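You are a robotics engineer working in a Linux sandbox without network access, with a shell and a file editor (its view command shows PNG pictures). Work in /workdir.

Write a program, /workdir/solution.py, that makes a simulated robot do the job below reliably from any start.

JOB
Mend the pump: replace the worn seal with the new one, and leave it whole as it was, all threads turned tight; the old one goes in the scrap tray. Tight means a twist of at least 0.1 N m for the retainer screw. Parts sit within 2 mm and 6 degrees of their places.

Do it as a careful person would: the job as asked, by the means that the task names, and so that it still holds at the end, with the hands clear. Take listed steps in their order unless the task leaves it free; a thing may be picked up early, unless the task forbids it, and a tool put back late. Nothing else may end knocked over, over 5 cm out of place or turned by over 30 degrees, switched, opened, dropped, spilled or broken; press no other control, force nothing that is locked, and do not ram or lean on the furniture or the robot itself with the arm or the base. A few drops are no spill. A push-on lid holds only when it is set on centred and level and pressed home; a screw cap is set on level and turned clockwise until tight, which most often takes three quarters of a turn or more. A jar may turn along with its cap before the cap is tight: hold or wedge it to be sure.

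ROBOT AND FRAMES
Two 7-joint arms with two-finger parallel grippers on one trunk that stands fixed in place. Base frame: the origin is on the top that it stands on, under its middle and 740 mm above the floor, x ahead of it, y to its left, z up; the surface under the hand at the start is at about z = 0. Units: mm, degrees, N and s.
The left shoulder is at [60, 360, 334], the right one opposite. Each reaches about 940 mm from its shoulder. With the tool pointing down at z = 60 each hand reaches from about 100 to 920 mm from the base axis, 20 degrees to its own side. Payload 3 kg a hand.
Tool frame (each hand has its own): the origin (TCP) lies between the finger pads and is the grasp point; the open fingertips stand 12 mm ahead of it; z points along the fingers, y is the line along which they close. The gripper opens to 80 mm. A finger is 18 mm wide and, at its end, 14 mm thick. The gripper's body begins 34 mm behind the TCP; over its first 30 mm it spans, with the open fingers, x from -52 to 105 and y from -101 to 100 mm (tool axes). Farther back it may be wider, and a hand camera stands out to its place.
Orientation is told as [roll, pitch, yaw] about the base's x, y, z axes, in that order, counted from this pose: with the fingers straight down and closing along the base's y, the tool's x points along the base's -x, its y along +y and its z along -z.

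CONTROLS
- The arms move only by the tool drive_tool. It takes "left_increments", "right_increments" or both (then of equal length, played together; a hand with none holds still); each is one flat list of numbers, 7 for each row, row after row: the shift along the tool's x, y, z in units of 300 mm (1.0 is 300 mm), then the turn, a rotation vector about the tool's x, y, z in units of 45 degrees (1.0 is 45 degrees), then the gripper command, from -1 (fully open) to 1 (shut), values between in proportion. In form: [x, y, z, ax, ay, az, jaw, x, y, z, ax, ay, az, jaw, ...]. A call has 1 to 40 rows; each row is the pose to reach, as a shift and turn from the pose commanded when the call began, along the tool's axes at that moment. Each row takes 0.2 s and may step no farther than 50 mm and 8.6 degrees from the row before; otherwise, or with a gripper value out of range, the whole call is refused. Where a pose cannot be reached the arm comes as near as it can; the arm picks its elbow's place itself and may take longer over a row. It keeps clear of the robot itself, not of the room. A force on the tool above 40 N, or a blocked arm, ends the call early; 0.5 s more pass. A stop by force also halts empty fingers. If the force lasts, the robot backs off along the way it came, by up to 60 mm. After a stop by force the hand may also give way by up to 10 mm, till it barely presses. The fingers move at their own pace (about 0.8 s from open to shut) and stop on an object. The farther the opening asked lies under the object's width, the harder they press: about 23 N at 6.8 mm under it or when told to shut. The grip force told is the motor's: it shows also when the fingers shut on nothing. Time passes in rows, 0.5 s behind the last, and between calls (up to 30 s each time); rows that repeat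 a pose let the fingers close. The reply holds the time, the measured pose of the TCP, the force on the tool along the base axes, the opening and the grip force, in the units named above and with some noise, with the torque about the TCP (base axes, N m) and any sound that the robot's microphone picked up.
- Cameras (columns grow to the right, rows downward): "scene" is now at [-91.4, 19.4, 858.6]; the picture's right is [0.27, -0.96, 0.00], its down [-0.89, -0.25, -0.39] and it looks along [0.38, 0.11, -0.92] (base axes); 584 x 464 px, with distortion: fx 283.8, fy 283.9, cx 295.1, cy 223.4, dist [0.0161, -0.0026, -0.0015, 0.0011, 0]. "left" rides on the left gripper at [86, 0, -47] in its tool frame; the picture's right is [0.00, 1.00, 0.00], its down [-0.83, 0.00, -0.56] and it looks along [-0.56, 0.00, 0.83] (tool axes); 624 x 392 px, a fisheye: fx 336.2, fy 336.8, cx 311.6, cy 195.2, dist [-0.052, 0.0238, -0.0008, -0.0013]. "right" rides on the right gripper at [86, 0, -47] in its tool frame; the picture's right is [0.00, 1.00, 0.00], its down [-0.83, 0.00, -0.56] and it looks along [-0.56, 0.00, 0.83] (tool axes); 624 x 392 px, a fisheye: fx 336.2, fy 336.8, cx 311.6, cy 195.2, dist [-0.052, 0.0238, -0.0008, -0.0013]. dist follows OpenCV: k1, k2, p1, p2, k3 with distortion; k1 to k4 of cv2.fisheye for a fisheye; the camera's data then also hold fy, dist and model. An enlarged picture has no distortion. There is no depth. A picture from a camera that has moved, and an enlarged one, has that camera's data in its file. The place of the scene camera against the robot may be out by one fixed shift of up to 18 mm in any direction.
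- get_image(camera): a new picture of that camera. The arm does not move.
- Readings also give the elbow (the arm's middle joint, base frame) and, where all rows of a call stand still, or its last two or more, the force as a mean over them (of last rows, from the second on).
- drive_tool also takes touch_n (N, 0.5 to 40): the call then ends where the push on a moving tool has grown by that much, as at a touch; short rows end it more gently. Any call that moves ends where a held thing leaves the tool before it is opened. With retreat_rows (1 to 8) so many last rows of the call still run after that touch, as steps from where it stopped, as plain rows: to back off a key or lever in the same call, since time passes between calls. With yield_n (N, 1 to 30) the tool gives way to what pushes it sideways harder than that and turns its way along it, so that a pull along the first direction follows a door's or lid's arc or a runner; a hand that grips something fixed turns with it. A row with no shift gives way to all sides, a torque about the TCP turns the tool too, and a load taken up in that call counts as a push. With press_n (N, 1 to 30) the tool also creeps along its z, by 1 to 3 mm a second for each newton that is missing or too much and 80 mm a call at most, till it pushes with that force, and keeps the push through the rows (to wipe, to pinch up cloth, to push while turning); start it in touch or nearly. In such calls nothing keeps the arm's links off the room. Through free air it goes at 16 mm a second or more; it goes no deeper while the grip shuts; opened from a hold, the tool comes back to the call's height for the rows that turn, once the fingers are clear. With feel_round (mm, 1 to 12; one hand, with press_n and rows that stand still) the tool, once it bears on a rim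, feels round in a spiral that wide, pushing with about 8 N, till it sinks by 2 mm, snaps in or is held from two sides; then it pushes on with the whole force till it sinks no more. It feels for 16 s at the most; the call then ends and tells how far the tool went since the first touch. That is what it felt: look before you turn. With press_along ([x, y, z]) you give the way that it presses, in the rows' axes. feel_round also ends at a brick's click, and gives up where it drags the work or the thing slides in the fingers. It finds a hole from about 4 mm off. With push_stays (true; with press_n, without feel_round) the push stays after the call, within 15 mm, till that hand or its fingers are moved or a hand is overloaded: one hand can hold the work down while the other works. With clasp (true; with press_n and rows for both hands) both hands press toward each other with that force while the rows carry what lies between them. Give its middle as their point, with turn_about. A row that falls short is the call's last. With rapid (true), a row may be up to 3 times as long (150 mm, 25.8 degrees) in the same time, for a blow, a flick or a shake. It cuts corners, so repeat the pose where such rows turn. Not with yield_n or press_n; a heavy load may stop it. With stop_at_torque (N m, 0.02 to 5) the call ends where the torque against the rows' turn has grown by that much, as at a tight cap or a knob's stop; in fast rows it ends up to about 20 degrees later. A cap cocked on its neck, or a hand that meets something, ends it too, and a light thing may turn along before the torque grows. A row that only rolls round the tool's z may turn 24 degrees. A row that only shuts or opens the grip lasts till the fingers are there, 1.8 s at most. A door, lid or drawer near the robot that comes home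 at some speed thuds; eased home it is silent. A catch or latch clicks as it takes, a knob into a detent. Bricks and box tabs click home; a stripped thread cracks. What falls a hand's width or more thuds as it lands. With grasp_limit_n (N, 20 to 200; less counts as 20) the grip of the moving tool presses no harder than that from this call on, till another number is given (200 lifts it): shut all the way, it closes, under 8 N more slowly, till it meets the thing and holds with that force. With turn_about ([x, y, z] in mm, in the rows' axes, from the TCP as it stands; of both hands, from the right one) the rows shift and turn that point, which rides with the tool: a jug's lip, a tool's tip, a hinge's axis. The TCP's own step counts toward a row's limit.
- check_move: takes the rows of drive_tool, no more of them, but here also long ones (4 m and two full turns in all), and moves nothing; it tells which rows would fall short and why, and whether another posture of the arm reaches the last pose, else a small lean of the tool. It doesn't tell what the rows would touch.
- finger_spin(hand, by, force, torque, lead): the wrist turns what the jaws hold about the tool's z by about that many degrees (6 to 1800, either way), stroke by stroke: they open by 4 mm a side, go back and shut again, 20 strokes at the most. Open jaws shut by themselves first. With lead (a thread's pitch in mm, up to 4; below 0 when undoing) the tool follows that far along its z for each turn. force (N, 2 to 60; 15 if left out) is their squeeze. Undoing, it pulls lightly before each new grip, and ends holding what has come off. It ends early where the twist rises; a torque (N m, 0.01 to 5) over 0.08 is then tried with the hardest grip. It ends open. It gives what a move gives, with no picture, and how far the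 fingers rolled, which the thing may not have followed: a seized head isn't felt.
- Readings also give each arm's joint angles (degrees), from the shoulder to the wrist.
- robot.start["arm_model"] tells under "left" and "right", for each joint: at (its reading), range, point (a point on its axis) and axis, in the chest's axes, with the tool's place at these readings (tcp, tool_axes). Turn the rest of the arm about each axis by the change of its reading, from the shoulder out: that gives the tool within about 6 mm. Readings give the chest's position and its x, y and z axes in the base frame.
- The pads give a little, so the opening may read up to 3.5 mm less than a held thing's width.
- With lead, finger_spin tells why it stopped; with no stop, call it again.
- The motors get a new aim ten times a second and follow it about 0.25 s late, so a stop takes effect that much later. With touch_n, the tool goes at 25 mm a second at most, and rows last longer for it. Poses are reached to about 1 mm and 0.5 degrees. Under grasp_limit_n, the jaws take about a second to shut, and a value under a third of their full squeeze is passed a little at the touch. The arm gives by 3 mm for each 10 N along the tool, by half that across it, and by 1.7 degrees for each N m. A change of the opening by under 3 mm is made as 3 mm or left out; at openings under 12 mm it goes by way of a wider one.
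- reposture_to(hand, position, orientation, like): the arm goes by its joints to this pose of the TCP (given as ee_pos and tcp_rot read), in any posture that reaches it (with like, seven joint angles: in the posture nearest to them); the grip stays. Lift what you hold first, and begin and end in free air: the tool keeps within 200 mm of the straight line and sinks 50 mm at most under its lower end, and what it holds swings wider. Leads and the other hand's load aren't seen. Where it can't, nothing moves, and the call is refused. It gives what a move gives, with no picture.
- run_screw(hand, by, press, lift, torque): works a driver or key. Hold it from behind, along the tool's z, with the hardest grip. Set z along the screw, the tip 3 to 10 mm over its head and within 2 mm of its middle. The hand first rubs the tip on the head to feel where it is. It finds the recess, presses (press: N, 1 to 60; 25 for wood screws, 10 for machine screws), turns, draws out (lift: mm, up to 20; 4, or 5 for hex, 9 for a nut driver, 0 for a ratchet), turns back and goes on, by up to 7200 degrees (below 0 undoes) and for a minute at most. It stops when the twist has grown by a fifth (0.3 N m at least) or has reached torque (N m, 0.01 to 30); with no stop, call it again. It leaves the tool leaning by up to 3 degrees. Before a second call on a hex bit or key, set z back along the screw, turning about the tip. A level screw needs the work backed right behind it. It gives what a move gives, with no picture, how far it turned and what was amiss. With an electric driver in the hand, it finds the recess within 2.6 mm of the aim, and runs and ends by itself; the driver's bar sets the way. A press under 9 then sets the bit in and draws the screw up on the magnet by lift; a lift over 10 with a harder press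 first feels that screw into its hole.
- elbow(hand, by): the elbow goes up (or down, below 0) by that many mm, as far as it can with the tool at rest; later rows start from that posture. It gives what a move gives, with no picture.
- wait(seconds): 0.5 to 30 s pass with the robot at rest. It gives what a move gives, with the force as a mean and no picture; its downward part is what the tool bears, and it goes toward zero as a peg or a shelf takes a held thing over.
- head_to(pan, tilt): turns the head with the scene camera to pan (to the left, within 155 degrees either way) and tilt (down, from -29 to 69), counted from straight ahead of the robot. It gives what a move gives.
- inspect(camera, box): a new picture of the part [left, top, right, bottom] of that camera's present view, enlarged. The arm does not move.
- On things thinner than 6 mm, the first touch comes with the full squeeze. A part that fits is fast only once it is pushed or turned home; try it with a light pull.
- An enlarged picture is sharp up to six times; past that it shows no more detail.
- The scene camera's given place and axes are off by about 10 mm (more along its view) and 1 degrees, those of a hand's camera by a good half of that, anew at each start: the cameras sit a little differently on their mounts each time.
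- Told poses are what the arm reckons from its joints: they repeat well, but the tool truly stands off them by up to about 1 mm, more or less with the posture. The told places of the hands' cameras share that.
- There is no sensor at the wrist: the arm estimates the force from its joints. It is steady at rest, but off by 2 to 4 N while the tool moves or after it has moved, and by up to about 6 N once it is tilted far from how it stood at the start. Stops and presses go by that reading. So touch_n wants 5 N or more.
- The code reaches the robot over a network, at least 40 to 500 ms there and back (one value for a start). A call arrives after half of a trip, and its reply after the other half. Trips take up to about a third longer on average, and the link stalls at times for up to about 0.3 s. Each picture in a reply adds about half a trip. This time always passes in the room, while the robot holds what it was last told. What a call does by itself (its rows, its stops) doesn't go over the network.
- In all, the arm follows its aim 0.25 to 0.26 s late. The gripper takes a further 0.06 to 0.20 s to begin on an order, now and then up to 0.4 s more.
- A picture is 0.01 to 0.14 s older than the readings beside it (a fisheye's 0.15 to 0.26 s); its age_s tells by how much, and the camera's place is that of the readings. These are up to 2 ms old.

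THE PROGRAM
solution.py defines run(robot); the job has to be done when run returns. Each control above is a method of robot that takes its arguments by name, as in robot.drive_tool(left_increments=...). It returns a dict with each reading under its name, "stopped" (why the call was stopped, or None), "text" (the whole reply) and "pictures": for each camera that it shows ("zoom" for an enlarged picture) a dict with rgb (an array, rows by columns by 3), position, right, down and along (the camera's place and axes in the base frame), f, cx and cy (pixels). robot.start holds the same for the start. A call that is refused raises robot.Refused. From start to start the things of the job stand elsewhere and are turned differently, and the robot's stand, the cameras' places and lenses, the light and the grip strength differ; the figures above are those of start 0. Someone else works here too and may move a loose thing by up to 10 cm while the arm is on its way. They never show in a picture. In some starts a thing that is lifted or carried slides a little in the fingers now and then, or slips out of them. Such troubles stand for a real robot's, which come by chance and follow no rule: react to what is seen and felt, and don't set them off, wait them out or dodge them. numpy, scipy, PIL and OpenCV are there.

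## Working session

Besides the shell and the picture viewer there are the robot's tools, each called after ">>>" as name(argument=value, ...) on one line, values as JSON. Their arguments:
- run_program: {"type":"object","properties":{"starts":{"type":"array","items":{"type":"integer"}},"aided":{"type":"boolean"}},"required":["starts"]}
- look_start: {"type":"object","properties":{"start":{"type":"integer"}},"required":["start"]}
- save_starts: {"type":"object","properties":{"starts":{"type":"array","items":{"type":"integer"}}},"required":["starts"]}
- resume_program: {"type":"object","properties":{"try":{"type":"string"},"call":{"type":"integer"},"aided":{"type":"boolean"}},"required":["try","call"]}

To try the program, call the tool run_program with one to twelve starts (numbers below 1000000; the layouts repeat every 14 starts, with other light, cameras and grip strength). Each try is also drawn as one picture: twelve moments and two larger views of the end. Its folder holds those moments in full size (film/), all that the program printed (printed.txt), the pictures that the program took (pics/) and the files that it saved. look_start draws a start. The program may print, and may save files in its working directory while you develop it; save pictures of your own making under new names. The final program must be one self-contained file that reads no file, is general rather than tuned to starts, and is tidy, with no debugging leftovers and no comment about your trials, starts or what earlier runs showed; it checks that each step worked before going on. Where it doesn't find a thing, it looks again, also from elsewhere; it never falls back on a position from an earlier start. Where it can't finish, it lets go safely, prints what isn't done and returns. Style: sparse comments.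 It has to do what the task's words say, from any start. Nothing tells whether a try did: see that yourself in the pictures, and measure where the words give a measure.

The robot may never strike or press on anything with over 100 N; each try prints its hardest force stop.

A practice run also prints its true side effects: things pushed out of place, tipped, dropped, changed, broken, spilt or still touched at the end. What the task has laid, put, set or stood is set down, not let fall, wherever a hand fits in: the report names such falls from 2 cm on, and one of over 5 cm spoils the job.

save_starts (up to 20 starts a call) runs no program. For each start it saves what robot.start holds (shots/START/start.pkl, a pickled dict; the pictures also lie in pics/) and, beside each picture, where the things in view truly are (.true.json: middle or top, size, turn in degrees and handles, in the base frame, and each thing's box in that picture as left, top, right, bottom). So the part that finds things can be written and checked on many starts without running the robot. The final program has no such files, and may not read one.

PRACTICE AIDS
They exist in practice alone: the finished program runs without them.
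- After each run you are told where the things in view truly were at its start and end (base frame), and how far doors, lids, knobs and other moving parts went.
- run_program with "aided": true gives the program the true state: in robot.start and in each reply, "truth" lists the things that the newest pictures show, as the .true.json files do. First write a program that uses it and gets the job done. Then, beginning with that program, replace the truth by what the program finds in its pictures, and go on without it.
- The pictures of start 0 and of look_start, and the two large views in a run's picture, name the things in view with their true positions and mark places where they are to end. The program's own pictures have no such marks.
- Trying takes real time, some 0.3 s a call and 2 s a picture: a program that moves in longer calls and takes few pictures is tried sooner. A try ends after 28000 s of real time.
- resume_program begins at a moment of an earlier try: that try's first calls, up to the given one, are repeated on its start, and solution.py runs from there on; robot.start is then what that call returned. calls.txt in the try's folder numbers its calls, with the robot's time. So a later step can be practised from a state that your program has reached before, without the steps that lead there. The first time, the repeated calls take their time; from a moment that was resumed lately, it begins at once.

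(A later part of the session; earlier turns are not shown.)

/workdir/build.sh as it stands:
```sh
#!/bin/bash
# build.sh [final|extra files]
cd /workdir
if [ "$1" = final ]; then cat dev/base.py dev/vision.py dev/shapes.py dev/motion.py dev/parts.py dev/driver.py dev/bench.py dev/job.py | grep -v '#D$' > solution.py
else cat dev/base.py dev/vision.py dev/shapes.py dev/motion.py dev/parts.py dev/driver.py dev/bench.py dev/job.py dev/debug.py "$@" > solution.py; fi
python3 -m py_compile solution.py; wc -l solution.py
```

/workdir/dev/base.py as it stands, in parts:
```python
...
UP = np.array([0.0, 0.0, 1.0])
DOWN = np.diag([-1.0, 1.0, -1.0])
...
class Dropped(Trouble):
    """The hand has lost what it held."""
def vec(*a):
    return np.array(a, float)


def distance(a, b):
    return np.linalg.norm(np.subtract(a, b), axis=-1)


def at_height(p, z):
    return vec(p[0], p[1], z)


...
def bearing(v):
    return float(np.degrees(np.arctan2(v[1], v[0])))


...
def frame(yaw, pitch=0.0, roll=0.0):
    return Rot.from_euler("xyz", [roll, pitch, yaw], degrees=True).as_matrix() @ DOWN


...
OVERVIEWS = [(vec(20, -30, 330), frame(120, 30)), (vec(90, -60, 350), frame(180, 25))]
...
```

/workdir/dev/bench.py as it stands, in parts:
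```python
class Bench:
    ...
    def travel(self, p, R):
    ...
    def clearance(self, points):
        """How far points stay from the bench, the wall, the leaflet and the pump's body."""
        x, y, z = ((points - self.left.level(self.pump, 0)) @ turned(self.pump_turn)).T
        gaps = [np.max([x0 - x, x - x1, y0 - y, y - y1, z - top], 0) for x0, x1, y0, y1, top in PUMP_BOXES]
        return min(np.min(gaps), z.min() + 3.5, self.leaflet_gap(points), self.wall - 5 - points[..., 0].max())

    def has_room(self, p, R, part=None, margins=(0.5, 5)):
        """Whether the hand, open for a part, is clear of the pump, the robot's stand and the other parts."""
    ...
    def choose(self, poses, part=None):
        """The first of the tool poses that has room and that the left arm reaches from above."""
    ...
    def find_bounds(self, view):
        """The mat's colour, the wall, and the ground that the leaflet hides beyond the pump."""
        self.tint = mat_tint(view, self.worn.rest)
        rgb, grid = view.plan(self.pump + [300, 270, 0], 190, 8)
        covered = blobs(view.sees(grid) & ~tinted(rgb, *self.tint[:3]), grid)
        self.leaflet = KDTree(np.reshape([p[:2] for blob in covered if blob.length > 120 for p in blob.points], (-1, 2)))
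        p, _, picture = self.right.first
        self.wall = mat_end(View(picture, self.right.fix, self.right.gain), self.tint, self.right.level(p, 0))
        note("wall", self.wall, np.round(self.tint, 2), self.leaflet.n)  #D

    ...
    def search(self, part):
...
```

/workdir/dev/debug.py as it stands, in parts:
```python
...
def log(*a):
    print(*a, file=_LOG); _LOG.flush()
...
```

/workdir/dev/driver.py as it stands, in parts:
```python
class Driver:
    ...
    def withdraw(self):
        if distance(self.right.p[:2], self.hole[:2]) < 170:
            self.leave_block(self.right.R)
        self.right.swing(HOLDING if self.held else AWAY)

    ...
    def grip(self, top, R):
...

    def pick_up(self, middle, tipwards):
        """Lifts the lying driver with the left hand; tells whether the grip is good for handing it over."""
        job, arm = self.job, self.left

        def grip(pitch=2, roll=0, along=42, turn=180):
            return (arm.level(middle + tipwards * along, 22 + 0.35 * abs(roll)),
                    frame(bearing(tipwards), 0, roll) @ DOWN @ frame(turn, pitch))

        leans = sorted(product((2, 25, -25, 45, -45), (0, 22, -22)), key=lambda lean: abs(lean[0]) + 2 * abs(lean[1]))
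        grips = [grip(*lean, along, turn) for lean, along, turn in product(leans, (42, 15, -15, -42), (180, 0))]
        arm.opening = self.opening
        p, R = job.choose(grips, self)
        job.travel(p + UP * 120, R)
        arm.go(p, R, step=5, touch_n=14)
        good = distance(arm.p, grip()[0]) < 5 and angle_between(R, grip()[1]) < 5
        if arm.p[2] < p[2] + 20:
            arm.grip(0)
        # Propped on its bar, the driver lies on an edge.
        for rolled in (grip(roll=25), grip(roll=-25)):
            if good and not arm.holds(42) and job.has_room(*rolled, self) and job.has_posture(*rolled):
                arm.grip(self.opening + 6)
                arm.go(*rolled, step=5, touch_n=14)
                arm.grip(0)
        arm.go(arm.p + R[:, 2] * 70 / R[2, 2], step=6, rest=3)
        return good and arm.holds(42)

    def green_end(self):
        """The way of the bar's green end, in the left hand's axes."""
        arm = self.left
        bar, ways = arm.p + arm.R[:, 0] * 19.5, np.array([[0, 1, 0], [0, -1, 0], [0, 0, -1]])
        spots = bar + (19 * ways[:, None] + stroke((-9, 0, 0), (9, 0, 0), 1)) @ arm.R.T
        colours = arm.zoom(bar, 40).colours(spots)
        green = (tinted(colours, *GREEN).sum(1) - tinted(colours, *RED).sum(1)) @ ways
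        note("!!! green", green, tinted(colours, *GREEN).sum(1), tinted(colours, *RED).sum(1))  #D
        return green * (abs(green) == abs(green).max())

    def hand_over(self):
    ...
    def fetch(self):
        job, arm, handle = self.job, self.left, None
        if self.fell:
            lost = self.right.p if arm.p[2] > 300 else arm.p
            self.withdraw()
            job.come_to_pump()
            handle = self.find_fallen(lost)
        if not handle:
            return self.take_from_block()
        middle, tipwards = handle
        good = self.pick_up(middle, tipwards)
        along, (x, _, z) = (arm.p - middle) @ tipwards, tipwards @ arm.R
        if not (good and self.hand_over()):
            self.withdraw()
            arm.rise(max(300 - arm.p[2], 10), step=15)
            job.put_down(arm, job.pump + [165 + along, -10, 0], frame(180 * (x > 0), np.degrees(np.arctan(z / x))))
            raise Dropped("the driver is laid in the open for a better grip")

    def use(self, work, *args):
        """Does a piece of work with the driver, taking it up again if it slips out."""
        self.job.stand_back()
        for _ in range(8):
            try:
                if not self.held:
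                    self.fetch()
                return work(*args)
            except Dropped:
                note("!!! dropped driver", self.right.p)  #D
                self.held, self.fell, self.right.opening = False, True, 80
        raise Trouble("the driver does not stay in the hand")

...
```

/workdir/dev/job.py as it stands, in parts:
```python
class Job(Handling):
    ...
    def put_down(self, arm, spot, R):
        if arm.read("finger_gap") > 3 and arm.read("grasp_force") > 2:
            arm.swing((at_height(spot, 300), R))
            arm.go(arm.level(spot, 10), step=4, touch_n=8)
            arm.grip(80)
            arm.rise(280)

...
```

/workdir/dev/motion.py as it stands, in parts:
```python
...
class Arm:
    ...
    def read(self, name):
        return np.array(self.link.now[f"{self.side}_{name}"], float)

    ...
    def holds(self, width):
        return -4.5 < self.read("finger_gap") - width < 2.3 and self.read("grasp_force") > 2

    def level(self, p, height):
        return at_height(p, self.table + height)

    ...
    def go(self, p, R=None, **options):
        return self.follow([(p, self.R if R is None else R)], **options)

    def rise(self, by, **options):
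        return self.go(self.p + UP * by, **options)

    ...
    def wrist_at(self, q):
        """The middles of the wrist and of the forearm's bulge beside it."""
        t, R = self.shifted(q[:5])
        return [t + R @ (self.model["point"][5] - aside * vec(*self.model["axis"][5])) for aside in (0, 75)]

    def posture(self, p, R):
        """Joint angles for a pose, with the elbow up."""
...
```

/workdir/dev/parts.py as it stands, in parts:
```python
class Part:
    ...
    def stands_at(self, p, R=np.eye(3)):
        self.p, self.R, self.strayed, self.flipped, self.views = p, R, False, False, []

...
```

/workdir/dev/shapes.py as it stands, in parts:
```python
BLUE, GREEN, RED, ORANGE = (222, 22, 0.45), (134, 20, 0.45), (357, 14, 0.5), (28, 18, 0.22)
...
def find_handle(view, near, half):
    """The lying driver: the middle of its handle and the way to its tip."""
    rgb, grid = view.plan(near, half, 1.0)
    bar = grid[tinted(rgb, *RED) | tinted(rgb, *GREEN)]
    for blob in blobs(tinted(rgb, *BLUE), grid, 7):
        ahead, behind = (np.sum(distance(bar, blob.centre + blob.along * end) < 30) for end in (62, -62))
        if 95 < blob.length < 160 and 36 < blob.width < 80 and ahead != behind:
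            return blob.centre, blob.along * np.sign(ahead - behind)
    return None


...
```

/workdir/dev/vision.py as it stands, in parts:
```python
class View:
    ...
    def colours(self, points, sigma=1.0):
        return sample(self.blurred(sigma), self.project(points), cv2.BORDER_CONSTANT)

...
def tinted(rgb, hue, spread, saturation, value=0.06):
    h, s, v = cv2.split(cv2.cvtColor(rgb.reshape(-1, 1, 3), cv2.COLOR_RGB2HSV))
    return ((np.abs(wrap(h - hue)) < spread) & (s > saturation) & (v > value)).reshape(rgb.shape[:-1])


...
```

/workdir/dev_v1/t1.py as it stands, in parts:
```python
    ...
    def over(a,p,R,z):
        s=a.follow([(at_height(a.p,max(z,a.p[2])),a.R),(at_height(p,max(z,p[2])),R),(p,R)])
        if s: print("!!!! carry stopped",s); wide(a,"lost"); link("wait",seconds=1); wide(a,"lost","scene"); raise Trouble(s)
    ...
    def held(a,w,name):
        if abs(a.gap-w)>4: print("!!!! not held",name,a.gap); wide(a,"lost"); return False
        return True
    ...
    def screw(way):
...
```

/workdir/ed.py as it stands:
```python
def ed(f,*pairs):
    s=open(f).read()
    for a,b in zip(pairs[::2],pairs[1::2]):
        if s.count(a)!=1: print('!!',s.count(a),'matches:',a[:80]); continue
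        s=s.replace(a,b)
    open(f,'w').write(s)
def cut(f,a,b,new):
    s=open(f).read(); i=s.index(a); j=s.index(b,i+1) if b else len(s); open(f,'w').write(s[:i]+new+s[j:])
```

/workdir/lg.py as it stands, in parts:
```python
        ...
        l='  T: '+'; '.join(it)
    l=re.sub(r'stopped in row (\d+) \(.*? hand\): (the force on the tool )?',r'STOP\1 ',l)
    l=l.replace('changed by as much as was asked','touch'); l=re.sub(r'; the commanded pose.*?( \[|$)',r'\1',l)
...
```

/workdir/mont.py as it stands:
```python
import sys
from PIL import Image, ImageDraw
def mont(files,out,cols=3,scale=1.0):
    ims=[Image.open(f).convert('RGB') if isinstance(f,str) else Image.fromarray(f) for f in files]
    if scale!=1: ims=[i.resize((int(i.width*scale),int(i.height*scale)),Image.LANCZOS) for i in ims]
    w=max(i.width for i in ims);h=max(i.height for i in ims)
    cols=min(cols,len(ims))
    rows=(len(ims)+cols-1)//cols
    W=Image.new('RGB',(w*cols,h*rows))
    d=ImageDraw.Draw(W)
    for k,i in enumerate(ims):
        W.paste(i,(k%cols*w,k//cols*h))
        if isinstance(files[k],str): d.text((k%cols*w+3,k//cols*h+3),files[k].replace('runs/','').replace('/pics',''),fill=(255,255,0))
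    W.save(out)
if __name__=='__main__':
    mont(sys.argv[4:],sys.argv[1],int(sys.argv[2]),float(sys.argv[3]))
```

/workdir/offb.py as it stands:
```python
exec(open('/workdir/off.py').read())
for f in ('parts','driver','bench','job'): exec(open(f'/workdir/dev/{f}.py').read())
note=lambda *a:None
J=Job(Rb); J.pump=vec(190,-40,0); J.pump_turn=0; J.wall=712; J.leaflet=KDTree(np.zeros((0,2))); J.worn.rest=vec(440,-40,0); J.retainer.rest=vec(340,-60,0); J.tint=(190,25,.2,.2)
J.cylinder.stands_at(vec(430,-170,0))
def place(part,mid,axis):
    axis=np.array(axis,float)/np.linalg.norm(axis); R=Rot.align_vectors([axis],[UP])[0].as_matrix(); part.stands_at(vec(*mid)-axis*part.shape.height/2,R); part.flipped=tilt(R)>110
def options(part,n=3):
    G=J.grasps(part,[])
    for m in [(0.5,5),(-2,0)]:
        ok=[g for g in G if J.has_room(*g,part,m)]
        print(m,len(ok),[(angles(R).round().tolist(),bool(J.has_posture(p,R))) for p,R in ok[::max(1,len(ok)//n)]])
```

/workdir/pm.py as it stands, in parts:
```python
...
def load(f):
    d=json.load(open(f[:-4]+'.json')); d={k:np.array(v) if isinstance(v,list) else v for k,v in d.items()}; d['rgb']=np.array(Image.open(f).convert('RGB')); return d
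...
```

```bash
cd /workdir && python3 - <<'E'
from ed import *
ed('dev/shapes.py','''    """The lying driver: the middle of its handle and the way to its tip."""''','''    """The lying driver: the middle of its handle, the way to its tip and the side that its black pad is on."""''',
'''            return blob.centre, blob.along * np.sign(ahead - behind)
''','''            tipwards = blob.along * np.sign(ahead - behind)
            pad = blob.points[~tinted(view.colours(blob.points), *BLUE)] - blob.centre
            return blob.centre, tipwards, np.sign(np.cross(tipwards, pad.sum(0))[2])
''')
cut('dev/driver.py','    def pick_up(','    def green_end(','''    def pick_up(self, middle, tipwards):
        """Lifts the lying driver with the left hand; tells whether the grip is good for handing it over."""
        job, arm = self.job, self.left
        leans = sorted(product((2, 25, -25, 45, -45), (0, 22, -22)), key=lambda lean: abs(lean[0]) + 2 * abs(lean[1]))
        grips = [(arm.level(middle + tipwards * along, 22 + 0.4 * abs(roll)),
                  frame(bearing(tipwards), 0, roll) @ DOWN @ frame(turn, pitch))
                 for (pitch, roll), along, turn in product(leans, (42, 15, -15, -42), (180, 0))]
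        arm.opening = self.opening
        p, R = job.choose(grips, self)
        job.travel(p + UP * 120, R)
        arm.go(p, R, step=5, touch_n=14)
        good = R is grips[0][1] and distance(arm.p, p) < 5
        if arm.p[2] < p[2] + 20:
            arm.grip(0, 22)
        if arm.holds(42):
            arm.grip(0)
        arm.go(arm.p + R[:, 2] * 70 / R[2, 2], step=6, rest=3)
        return good and arm.holds(42)

''')
cut('dev/driver.py','        middle, tipwards = handle\n','    def use(','''        middle, tipwards, side = handle
        good = self.pick_up(middle, tipwards)
        along, (x, _, z) = (arm.p - middle) @ tipwards, tipwards @ arm.R
        if not (good and self.hand_over()):
            # Propped on its bar, the driver lies on an edge; it is then rolled to bring its pad up.
            roll = frame(0, 0, 0 if arm.holds(42) else 24 * side) @ DOWN
            R = roll @ frame(180 * (x > 0), np.degrees(np.arctan(z / x)))
            self.withdraw()
            arm.rise(max(300 - arm.p[2], 10), step=15)
            job.put_down(arm, job.pump + [160 + along, 25, 0], R)
            raise Dropped("the driver is laid in the open for a better grip")

''')
ed('dev/driver.py','''        arm.go(arm.p + R[:, 2] * 70 / R[2, 2], step=6, rest=3)
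        return good and arm.holds(42)
''','''        arm.go(arm.p + R[:, 2] * 70 / R[2, 2], step=6, rest=3)
        return good and arm.holds(42), (p - middle) @ tipwards
''','''        good = self.pick_up(middle, tipwards)
        along, (x, _, z) = (arm.p - middle) @ tipwards, tipwards @ arm.R
''','''        good, along = self.pick_up(middle, tipwards)
        x, _, z = tipwards @ arm.R
''','tells whether the grip is good for handing it over.','tells whether it can be handed over, and where it is held.')
ed('dev/bench.py','''        self.leaflet = KDTree(np.reshape([p[:2] for blob in covered if blob.length > 120 for p in blob.points], (-1, 2)))''',
'''        hidden = [p[:2] for blob in covered if blob.length > 120 for p in blob.points]
        self.leaflet = KDTree(np.reshape(hidden, (-1, 2)))''')
E
cat > mkres.py <<'E'
# mkres.py RUN 'code' -> dev/res.py : rebuilds the job's state for resume_program
import sys,re,pickle,numpy as np
r=sys.argv[1]; t=open(f'runs/{r}/log.txt').read()
F={m.group(1):eval(m.group(2)) for m in re.finditer(r'cal (\w+) (\[.*?\])',t)}
w=re.search(r'wall (\S+) \[(.*?)\]',t); S=pickle.load(open('shots/0/start.pkl','rb'))
def plain(x): return {k:plain(v) for k,v in x.items() if k!='rgb'} if isinstance(x,dict) else np.asarray(x).tolist()
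st={k:plain(S[k]) for k in ('arm_model','pictures','chest position','left_ee_pos','left_tcp_rot','right_ee_pos','right_tcp_rot')}
open('dev/res.py','w').write(f'''

ST={st!r}
for v in ST["pictures"].values(): v["rgb"]=np.zeros((392,624,3),np.uint8); v["position"]=np.array(v["position"])
def run(robot):
    class Rb: start=ST
    job=Job(Rb); job.link.robot,job.link.now=robot,robot.start; F={F!r}
    for a in (job.left,job.right):
        a.fix=np.array(F[a.side][:6]); a.table=F[a.side][8]-158.4; a.opening=0 if a.read("grasp_force")>2 else float(a.read("finger_gap"))
    job.pump=at_height(F["left"][6:],0); job.pump_turn=0; job.wall={w.group(1)}; job.tint=({",".join(w.group(2).split())}); job.leaflet=KDTree(np.zeros((0,2)))
    job.cylinder.rest,job.retainer.rest,sp=(job.left.level(job.pump+w,0) for w in ([240,-130,0],[150,-20,0],[250,0,0])); job.screw.rest=job.worn.rest=job.new.rest=sp
    job.cylinder.stands_at(job.cylinder.rest); job.overviews=[(job.pump+s,R,None) for s,R in OVERVIEWS[::-1]]; d=job.driver
    try:
        {sys.argv[2]}
    except Exception: log(traceback.format_exc()); print(traceback.format_exc()[-400:])
''')
E
python3 mkres.py 048_start7007 'd.fell=True; job.come_to_pump(); h=d.find_fallen(job.worn.rest); note("!!! side",h); g,al=d.pick_up(*h[:2]); job.left.rise(210); job.put_down(job.left, job.pump+[160+al,25,0], frame(0,0,-24*h[2])@DOWN@frame(180,2)); d.use(lambda: note("!!! OK"))' && ./build.sh dev/res.py
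```

```text
1730 solution.py
```

>>> resume_program(try="048_start7007", call=255, aided=true)

```text
start 7007: the program ran to its end; ended at 1136 s after 243 calls; force stops 0; side effects: none; picture: runs/049_start7007/film.png
truly, at the start (base frame, mm): new seal middle [250.0, -260.0, 20.0], turned -90.0 degrees; finned cylinder middle [190.0, -40.0, 134.0], turned -90.0 degrees; scrap tray top [250.0, 600.0, 4.0], turned -180.0 degrees; cup seal leaflet middle [454.0, 336.0, 133.0], turned -80.0 degrees; electric cross screwdriver middle [211.0, 390.0, 159.0], turned -90.0 degrees; way bar (green end pushed in: it drives in; red: o middle [216.0, 390.0, 108.0], slid to -5.0 (shut -5.0, open 5.0)
truly, at the end (base frame, mm): new seal middle [190.0, -40.0, 134.0], turned -158.0 degrees; seal retainer middle [190.0, -40.0, 139.0], turned -90.0 degrees; finned cylinder middle [430.0, -170.0, 24.0], turned -85.0 degrees; retainer screw middle [190.0, -40.0, 143.0], turned -42.0 degrees; worn seal middle [254.0, 602.0, 8.0], turned 149.0 degrees; scrap tray top [250.0, 600.0, 4.0], turned 180.0 degrees; way bar (green end pushed in: it drives in; red: o middle [413.0, -9.0, 21.0], slid to -5.0 (shut -5.0, open 5.0); electric cross screwdriver middle [362.0, -14.0, 21.0], turned 2.0 degrees; electric cross screwdriver shaft middle [466.0, -14.0, 21.0], turned to 5808.9 degrees (shut 0.0, open 360.0); returned twin pump middle [181.0, 20.0, 120.0], turned -90.0 degrees; cup seal leaflet middle [454.0, 336.0, 133.0], turned -80.0 degrees
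truly, parts that move: way bar (green end pushed in: it drives in; red: o slides from -5 (shut) to 5 (open) mm: -5 at the start, -5 to -1.3 on the way, -5 at the end; electric cross screwdriver shaft turns from 0 (shut) to 360 (open) degrees: -0 at the start, -0 to 5809 on the way, 5808.9 at the end
                                                                                                                                                                                                                        ~~~~~^^^^^^^^^^^^^^^^^^^^^^^^
  File "solution.py", line 887, in use
    raise Trouble("the driver does not stay in the hand")
<run_path>.Trouble: the driver does not stay in the hand
```

```bash
cd /workdir && Q=1 python3 lg.py 049_start7007 1-100 electric | grep -E "T:|!!!|touch_n|grasp_limit|refused" | sed -E 's/ F \[[^]]*\] Tz [^ ]+//' | cut -c1-150 | head -56
```

```text
 T: electric cross ([401,-49,28],-89,90)
 >>12 !!! side (array([389.04773907,-50.45890282, 39.232 ]),array([0.9999562 , 0.00935985,-0. ]),-1.0)
15 l 533.9 [430,-49.9,23.2] [0,1.9,-179.5] g 62.0 0.0 q [58,33,-9,125,10,21,-138] {touch_n: 14}
16 l 535.2 [430,-49.8,23.2] [-0.2,1.9,-179.5] g 55.1 22.3 q [58,33,-9,125,9,21,-137] {grasp_limit_n: 22}
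 T: electric cross ([402,-49,28],-89,90)
 T: electric cross ([400,-50,97],-89,90)
 T: electric cross ([400,-49,307],-89,90)
 T: electric cross ([363,-18,304],-90,90)
20 l 552.1 [391.7,-15.4,141.7] [-24.1,1.7,179.1] g 55.1 22.0 q [64,18,-11,123,-15,58,-118] {touch_n: 8}
 T: electric cross ([363,-17,146],-90,90)
21 l 559.0 [390.8,-14.7,29.2] [-24,1.7,179.1] g 55.1 22.2 q [63,32,-10,122,-14,45,-115] {touch_n: 8} STOP30 touch
 T: electric cross ([362,-16,33],-90,90)
22 l 560.3 [392.3,-12.6,33.3] [-23.8,1.4,178.9] g 77.4 0.1 q [63,32,-10,122,-14,45,-116] {grasp_limit_n: 200}
 T: electric cross ([363,8,25],-90,90)
 T: electric cross ([363,14,21],2,90)
 >>35 refused [392. 13. 23.] [0. 2. -180.]
 >>35 refused [392. 13. 23.] [0. 2. 0.]
 >>35 refused [365. 13. 23.] [0. 2. -180.]
 >>35 refused [365. 13. 23.] [0. 2. 0.]
 >>35 refused [335. 13. 23.] [0. 2. -180.]
 >>35 refused [308. 13. 23.] [0. 2. -180.]
38 l 597.3 [392.1,13.1,23.6] [0,25.1,-179.9] g 62.0 0.0 q [65,29,-22,135,-88,8,-45] {touch_n: 14}
 T: electric cross ([363,14,21],85,90)
39 l 598.9 [392.1,13.2,23.5] [0,25,-179.8] g 41.9 22.3 q [65,29,-22,135,-88,8,-46] {grasp_limit_n: 22}
 T: electric cross ([363,14,21],60,90)
40 l 599.8 [392.1,13.3,23.5] [0,25,-179.8] g 41.9 21.9 q [65,29,-22,135,-88,8,-46] {grasp_limit_n: 200}
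 T: electric cross ([363,14,21],-76,90)
 T: electric cross ([330,14,91],160,90)
 T: electric cross ([330,14,91],153,90)
 T: electric cross ([331,14,297],151,90)
 T: electric cross ([331,14,297],137,90)
 T: electric cross ([363,-14,296],139,90)
46 l 620.8 [391.1,-15,142.7] [0,25.1,-179.8] g 42.0 22.1 q [49,9,-1,142,-59,22,-78] {touch_n: 8}
 T: electric cross ([362,-14,140],128,90)
47 l 628.0 [392.8,-14.7,23.6] [-0.2,24.9,-180] g 42.0 22.9 q [52,29,-6,132,-84,15,-51] {touch_n: 8} STOP32 touch
 T: electric cross ([363,-14,21],120,90)
48 l 629.3 [392.8,-14.6,23.7] [-0.2,25,-179.9] g 80.0 0.1 q [52,29,-6,132,-84,15,-51] {grasp_limit_n: 200}
 T: electric cross ([363,-14,21],2,90)
 >>49 !!! dropped driver [419.4 -560. 420.2]
 >>60 refused [393. -14. 23.] [0. 2. -180.]
65 l 671.7 [393.6,-14.2,23.1] [0.1,2.1,0.3] g 62.0 0.1 q [59,29,-9,133,17,20,35] {touch_n: 14}
66 l 673.4 [393.5,-14.3,23.2] [0.1,2.1,0.7] g 41.9 22.5 q [59,29,-9,133,17,20,36] {grasp_limit_n: 22}
 T: electric cross ([363,-14,21],29,90)
67 l 674.4 [393.3,-14.3,23.2] [0.1,2,0.7] g 41.9 22.5 q [59,29,-9,133,17,20,36] {grasp_limit_n: 200}
 T: electric cross ([363,-14,21],-130,90)
 T: electric cross ([365,-14,91],-145,90)
 T: electric cross ([365,-14,90],-159,90)
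 T: electric cross ([365,-14,298],-174,90)
 T: electric cross ([365,-14,298],169,90)
 T: electric cross ([361,-15,298],174,90)
73 l 694.8 [391.5,-15.2,141.9] [0.1,1.7,0.3] g 41.9 22.2 q [49,11,-1,136,2,34,47] {touch_n: 8}
 T: electric cross ([361,-15,139],171,90)
74 l 702.0 [391.2,-14.4,23.1] [0.1,1.8,0.3] g 41.9 22.2 q [48,28,0,134,3,19,46] {touch_n: 8} STOP32 touch
 T: electric cross ([361,-14,21],-176,90)
75 l 703.4 [391.2,-14.4,23.1] [0.1,1.8,0.3] g 80.0 0.1 q [48,28,0,134,4,19,46] {grasp_limit_n: 200}
 T: electric cross ([361,-14,21],3,90)
```

```bash
cd /workdir && python3 - <<'E'
exec(open('offb.py').read())
for P in ((190,-40),(190,-90),(140,-90)):
    J.pump=vec(*P,0); J.cylinder.stands_at(J.pump+[240,-130,0]); print(P)
    for dy in (25,10,-5,-20,-35):
        print(dy,[ (int(J.has_room(J.pump+[dx,dy,22],frame(180,2),J.driver)),int(J.clearance(L.wrist_at(L.posture(J.pump+[dx,dy,22],frame(180,2)))[1]))) for dx in (195,207,220,235,250)])
E
```

```text
(190, -40)
25 [(1, 34), (1, 37), (1, 49), (1, 63), (1, 78)]
10 [(1, 48), (1, 50), (1, 53), (1, 64), (1, 78)]
-5 [(1, 61), (1, 64), (1, 66), (1, 69), (1, 79)]
-20 [(1, 75), (1, 77), (1, 80), (1, 82), (1, 85)]
-35 [(1, 88), (1, 91), (1, 93), (1, 96), (1, 99)]
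(190, -90)
25 [(1, 29), (1, 38), (1, 50), (1, 65), (1, 79)]
10 [(1, 43), (1, 45), (1, 51), (1, 65), (1, 79)]
-5 [(1, 56), (1, 59), (1, 61), (1, 65), (1, 80)]
-20 [(1, 70), (1, 72), (1, 75), (1, 77), (1, 80)]
-35 [(1, 84), (1, 86), (1, 88), (1, 91), (1, 93)]
(140, -90)
25 [(1, 30), (1, 41), (1, 53), (1, 67), (1, 81)]
10 [(1, 33), (1, 42), (1, 54), (1, 68), (1, 82)]
-5 [(1, 47), (1, 49), (1, 54), (1, 68), (1, 82)]
-20 [(1, 61), (1, 63), (1, 66), (1, 69), (1, 83)]
-35 [(1, 75), (1, 77), (1, 79), (1, 82), (1, 85)]
```

```bash
cd /workdir && python3 - <<'E'
from ed import *
ed('dev/driver.py','''            roll = frame(0, 0, 0 if arm.holds(42) else 24 * side) @ DOWN
            R = roll @ frame(180 * (x > 0), np.degrees(np.arctan(z / x)))
''','''            roll, aside = (0, -10) if arm.holds(42) else (18 * side, 20)
            R = frame(0, 0, roll) @ DOWN @ frame(180 * (x > 0), np.degrees(np.arctan(z / x)))
''','[160 + along, 25, 0]','[178 + along, aside, 0]')
E
python3 mkres.py 048_start7007 'd.fell=True; d.use(lambda: note("!!! OK"))' && ./build.sh dev/res.py
```

```text
1730 solution.py
```

>>> resume_program(try="048_start7007", call=255, aided=true)

```text
start 7007: the program ran to its end; ended at 957 s after 194 calls; force stops 0; side effects: rs block power is still touched; picture: runs/050_start7007/film.png
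truly, at the start (base frame, mm): new seal middle [250.0, -260.0, 20.0], turned -90.0 degrees; finned cylinder middle [190.0, -40.0, 134.0], turned -90.0 degrees; scrap tray top [250.0, 600.0, 4.0], turned -180.0 degrees; cup seal leaflet middle [454.0, 336.0, 133.0], turned -80.0 degrees; electric cross screwdriver middle [211.0, 390.0, 159.0], turned -90.0 degrees; way bar (green end pushed in: it drives in; red: o middle [216.0, 390.0, 108.0], slid to -5.0 (shut -5.0, open 5.0)
truly, at the end (base frame, mm): new seal middle [190.0, -40.0, 134.0], turned -158.0 degrees; seal retainer middle [190.0, -40.0, 139.0], turned -90.0 degrees; finned cylinder middle [430.0, -170.0, 24.0], turned -85.0 degrees; retainer screw middle [190.0, -40.0, 143.0], turned -42.0 degrees; worn seal middle [254.0, 602.0, 8.0], turned 149.0 degrees; scrap tray top [250.0, 600.0, 4.0], turned 180.0 degrees; electric cross screwdriver middle [463.0, -139.0, 453.0], turned 26.0 degrees; way bar (green end pushed in: it drives in; red: o middle [461.0, -135.0, 403.0], slid to -5.0 (shut -5.0, open 5.0); electric cross screwdriver shaft middle [463.0, -140.0, 349.0], turned to 5809.1 degrees (shut 0.0, open 360.0); cup seal leaflet middle [467.0, 354.0, 133.0], turned -78.0 degrees
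truly, parts that move: way bar (green end pushed in: it drives in; red: o slides from -5 (shut) to 5 (open) mm: -5 at the start, -5 to -5 on the way, -5 at the end; electric cross screwdriver shaft turns from 0 (shut) to 360 (open) degrees: 5808.9 at the start, 5808.9 to 5809.1 on the way, 5809.1 at the end
```

```bash
cd /workdir && Q=1 python3 lg.py 050_start7007 1-100 electric | grep -E "!!!|touch_n|grasp_limit|refused" | sed -E 's/ F \[[^]]*\] Tz [^ ]+//' | cut -c1-150 | head -30; python3 - <<'E'
from mont import mont
r='runs/047_start7007/pics/'
mont([r+f for f in ('157_left.png','159_left.png','167_left.png','170_zoom.png')],'pics/m.png',2,0.8)
E
```

```text
15 l 533.7 [430.8,-49.7,23.4] [0.1,2,-179.4] g 62.0 0.2 q [59,34,-9,125,11,21,-138] {touch_n: 14}
16 l 535.1 [431.4,-49.8,22.4] [-0.3,1.8,-179.4] g 55.1 22.3 q [59,34,-10,125,10,21,-138] {grasp_limit_n: 22}
23 l 557.6 [409.9,-19.9,141.3] [18,1.7,-179.5] g 55.1 22.4 q [44,11,5,141,37,16,-165] {touch_n: 8}
24 l 564.6 [409,-20.1,25.4] [18,1.7,-179.5] g 55.1 22.6 q [34,31,18,134,53,2,-185] {touch_n: 8} STOP31 touch
25 l 565.8 [409.4,-23.2,28.9] [18,1.8,-179.6] g 78.3 0.1 q [35,30,17,134,53,2,-184] {grasp_limit_n: 200}
 >>26 !!! dropped driver [419.2 -559.7 420.2]
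42 l 605.1 [409.2,-6.8,22.9] [-0.2,1.9,178.8] g 62.0 0.0 q [49,29,-2,134,-1,16,-133] {touch_n: 14}
43 l 606.7 [409.2,-6.6,22.9] [-0.2,1.9,179.3] g 42.0 22.4 q [49,29,-2,134,-1,16,-132] {grasp_limit_n: 22}
44 l 607.6 [409.2,-6.6,22.9] [-0.2,1.9,179.3] g 42.0 22.4 q [49,29,-2,134,-1,16,-132] {grasp_limit_n: 200}
 >>46 !!! green [0 -37 0] [0 19 0] [18 0 0]
 >>48 !!! dropped driver [420.2 -560.4 420.4]
 >>59 refused [372. 89. 23.] [0. 2. -40.]
 >>59 refused [372. 89. 23.] [0. 2. 140.]
 >>59 refused [393. 72. 23.] [0. 2. -40.]
 >>59 refused [393. 72. 23.] [0. 2. 140.]
64 l 652.9 [416,52.3,81.4] [0.7,1.8,-39.9] g 61.8 0.1 q [55,17,-13,142,7,24,-4] {touch_n: 14} STOP15 touch
 >>67 !!! dropped driver [420.2 -560.3 420.4]
 >>80 refused [372. 89. 23.] [0. 2. -40.]
 >>80 refused [372. 89. 23.] [0. 2. 140.]
 >>80 refused [393. 72. 23.] [0. 2. -40.]
 >>80 refused [393. 72. 23.] [0. 2. 140.]
85 l 697.7 [415.6,52.2,77.8] [0.6,2,-40.2] g 61.8 0.0 q [52,17,-10,141,6,24,-3] {touch_n: 14} STOP15 touch
 >>88 !!! dropped driver [419.8 -560.4 420.2]
 >>100 refused [373. 90. 23.] [-0. 2. -40.]
 >>100 refused [373. 90. 23.] [0. 2. 140.]
 >>100 refused [393. 72. 23.] [-0. 2. -40.]
 >>100 refused [393. 72. 23.] [0. 2. 140.]
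```

View /workdir/pics/m.png

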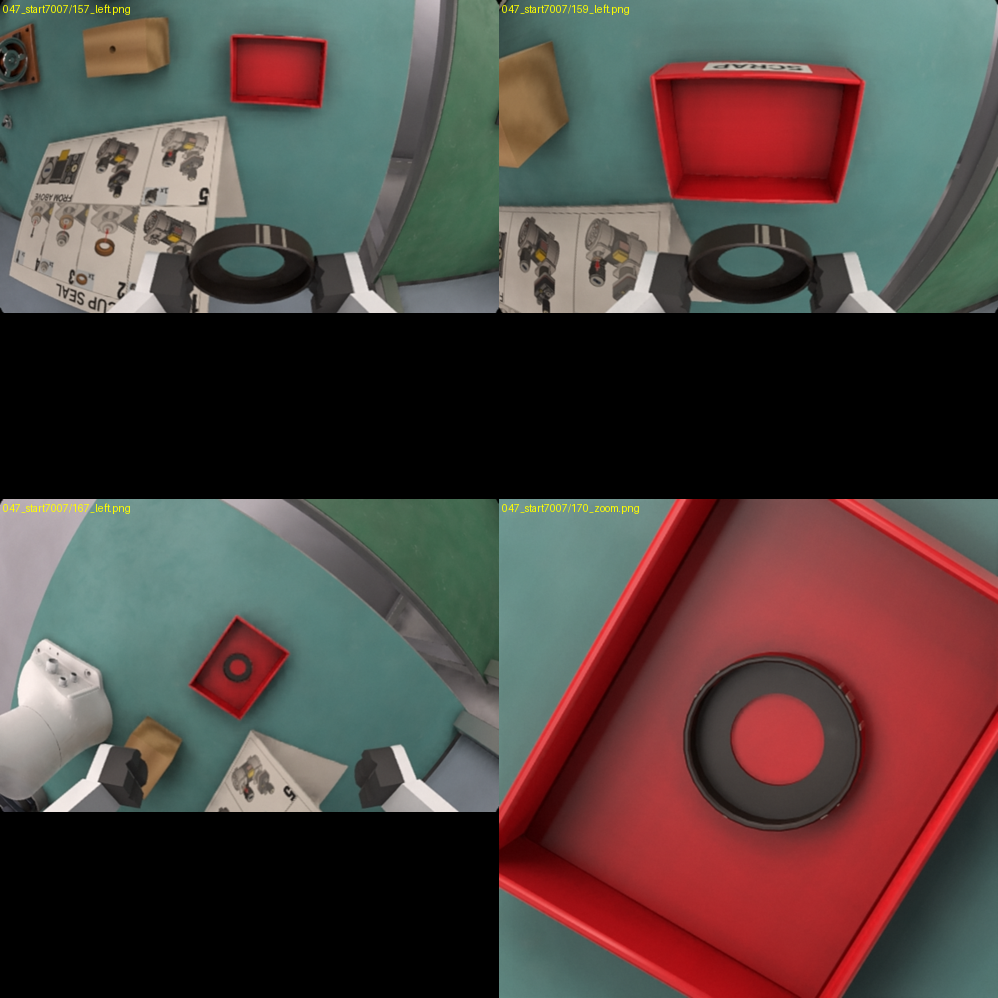

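```bash
cd /workdir && n=$(grep -m1 "dropped worn" runs/036_start130/log.txt | grep -oE '[0-9]+' | head -1); python3 lg.py 036_start130 $((n-14))-$((n+1)) worn | cut -c1-170; ls runs | grep -E "^03[6-9]" | tr '\n' ' '; grep -H -E "^[0-9]+ drive l .*left the tool" runs/0[2-4]*/log.txt | grep -vE "g [67][0-9]\.|g 80" | grep -v "^runs/0\(25\|26\|27\|28\|29\|30\|32\|33\|34\|35\|41\|42\|43\)" | sed -E 's/runs\///; s/\/log.txt//; s/ drive l [0-9.]+//; s/ \[[^]]*\] F \[[^]]*\] Tz [^ ]+//; s/q \[[^]]*\]//; s/\(left hand\).*//; s/stopped in//' | cut -c1-100
```

```text
115 ins
 fit115 RETAINER 6 [341.9 -59. 1.4] [0.7 0.6 0. ] yaw 0.0 score 0.89
116 l 192.4 [191.6,-40.9,188.9] [-0.3,-0.1,120] F [1.3,1.4,1.8] g 61.0 0.1
117 ins
 fit117 SEAL 6 [192.7 -40.8 131.4] [1. -0.7 0. ] yaw 0.0 score 0.71
118 l 193.6 [192.5,-40.7,179.4] [0.1,-0.1,120] F [-1,0.6,2.9] g 61.0 0.1
119 l 196.2 [193.2,-41.1,144.4] [0.1,-0.1,120] F [0.3,1.7,0.6] g 61.0 0.0 {touch_n: 12}
120 l 197.5 [192.6,-41.2,144.6] [0.2,-0.1,120] F [-1.6,1.2,0.4] g 42.1 7.0 {grasp_limit_n: 25}
 T: worn seal ([191,-40,134],-91,0)
121 l 199.4 [192.7,-41,154.4] [0.2,-0.1,120] F [1.4,0.9,-0.9] g 42.1 7.7
 T: worn seal ([192,-39,144],-91,0)
122 l 200.4 [192.5,-40.7,165.9] [0.2,-0.1,120] F [0.3,1.2,-0.4] g 42.1 7.5
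 T: worn seal ([191,-39,156],-91,0)
 >>122 held worn seal 0 0 False
123 l 202.3 [322.1,-80.3,230.4] [0.2,0,119.8] F [-1.8,0,1.1] g 42.1 7.4
 T: worn seal ([321,-79,220],-92,0)
124 l 207.6 [418.5,202.9,315.7] [0,0,-75.9] F [-1.2,-0.2,0.3] g 42.1 7.2
 T: worn seal ([419,201,305],73,0)
125 l 211.3 [277.6,620.7,319.4] [-7.8,6.2,-0.3] F [3.7,0.9,-0.5] g 41.9 7.4
 T: worn seal ([278,618,305],146,10)
126 repos l 213.2 [277.9,620.5,319.6] [-7.9,6.3,0] F [0.2,-0.6,0.6] g 41.9 7.4
 T: worn seal ([278,618,305],147,10)
127 l 214.2 [265.6,605,319.1] [-7.4,6.4,-0.8] F [3,0.9,1] g 41.9 6.9
 T: worn seal ([266,603,305],146,10)
128 get
129 l 215.7 [252.3,600.5,174.7] [-3.7,2.8,0] F [1,0.1,0.3] g 40.2 0.0 STOP5 the held thing left the tool [heard: thud]
 T: worn seal ([256,598,9],147,3)
 >>129 !!! dropped worn seal [252.3 600.5 174.7]
130 l 217.0 [251.9,600,220.2] [-3.6,2.8,0] F [-0.7,1.4,-1.4] g 79.9 0.1
 T: worn seal ([255,598,8],147,0)
 >>130 !!! search worn seal
036_start126 036_start127 036_start128 036_start129 036_start130 036_start131 036_start132 036_start133 036_start134 036_start135 036_start136 036_start137 037_start135 038_start128 038_start130 038_start135 038_start138 039_start130 020_start14:117 [192.4, -39.1, 285.7] g 40.0 0.0    row 4 
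020_start2:255 [429.9, -219.2, 180.0] g 0.0 13.9    row 3 
020_start77:148 [190.1, -38.8, 307.1] g 40.0 0.1    row 5 
021_start1:191 [290.4, -135.6, 200.1] g 38.9 0.1    row 7 
023_start1:67 [380.5, -26.1, 361.7] g 1.2 0.0    row 8 
023_start1:93 [368.3, -46.1, 218.4] g 0.3 0.1    row 4 
024_start19:135 [247.5, 597.9, 125.0] g 40.1 0.1    row 7 
024_start19:161 [277.5, 620.2, 319.8] g 39.3 0.1    row 7 
024_start21:130 [255.5, 600.8, 29.2] g 39.4 0.1    row 8 
024_start58:118 [421.8, 97.5, 301.3] g 41.0 0.0    row 16 
031_start116:108 [191.2, -39.5, 191.0] g 13.8 0.0    row 4 
031_start117:304 [429.4, -168.5, 87.7] g 0.0 24.4    row 8 
036_start130:129 [252.3, 600.5, 174.7] g 40.2 0.0    row 5 
036_start131:46 [340.5, -121.4, 201.2] g 4.0 0.2    row 5 
036_start131:339 [381.0, 69.0, 428.1] g 0.0 21.5    row 9 
036_start136:291 [352.0, -130.9, 201.7] g 0.0 32.3    row 6 
038_start138:122 [399.2, 44.0, 392.7] g 0.0 30.3    row 7 
044_start160:104 [190.4, -41.2, 170.1] g 13.3 0.1    row 16 
044_start163:186 [338.6, -63.4, 172.8] g 0.0 19.0    row 4 
044_start171:124 [330.2, -45.0, 296.0] g 1.0 0.0    row 10 
044_start171:168 [394.1, -49.9, 85.5] g 0.0 5.3    row 11 
044_start171:437 [430.3, -170.4, 87.7] g 34.6 0.0    row 8 
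045_start182:301 [430.1, -170.2, 82.9] g 17.0 0.0    row 7 
045_start186:44 [189.4, -42.1, 179.2] g 24.3 0.1    row 5 
045_start186:148 [188.9, -40.8, 169.9] g 0.0 13.6    row 16 
048_start7007:45 [392.0, -149.0, 198.5] g 46.8 0.1    row 7 
```

```bash
cd /workdir && ls && wc -l dev/*.py && cat runs/047_start7004/printed.txt | tail -30
```

```text
__pycache__
build.sh
col.py
dev
dev_v1
dg.sh
ed.py
ev.sh
final_040.py
final_047.py
last.sh
lg.py
mkres.py
mont.py
nt.sh
off.py
offb.py
pics
pm.py
runs
shots
slides.py
solution.py
start0
t1.py
t2.py
tags.py
   103 dev/base.py
   418 dev/bench.py
    28 dev/ddrop.py
    54 dev/debug.py
   310 dev/driver.py
    34 dev/drops.py
    25 dev/e1.py
    20 dev/e10.py
    16 dev/e11.py
    18 dev/e2.py
    31 dev/e3.py
    20 dev/e4.py
    16 dev/e5.py
    43 dev/e6.py
     9 dev/e7.py
    21 dev/e8.py
     3 dev/e9.py
    54 dev/exp1.py
    23 dev/exp2.py
    31 dev/h.py
   221 dev/job.py
    98 dev/lib0.py
   203 dev/motion.py
   178 dev/motion_old.py
    60 dev/parts.py
    15 dev/res.py
   114 dev/shapes.py
   153 dev/t1.py
   154 dev/t2.py
    15 dev/tdrop.py
   232 dev/vision.py
   162 dev/x.py
  2882 total
Stopped: the cylinder does not go home. Not done: refit the cylinder.
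```

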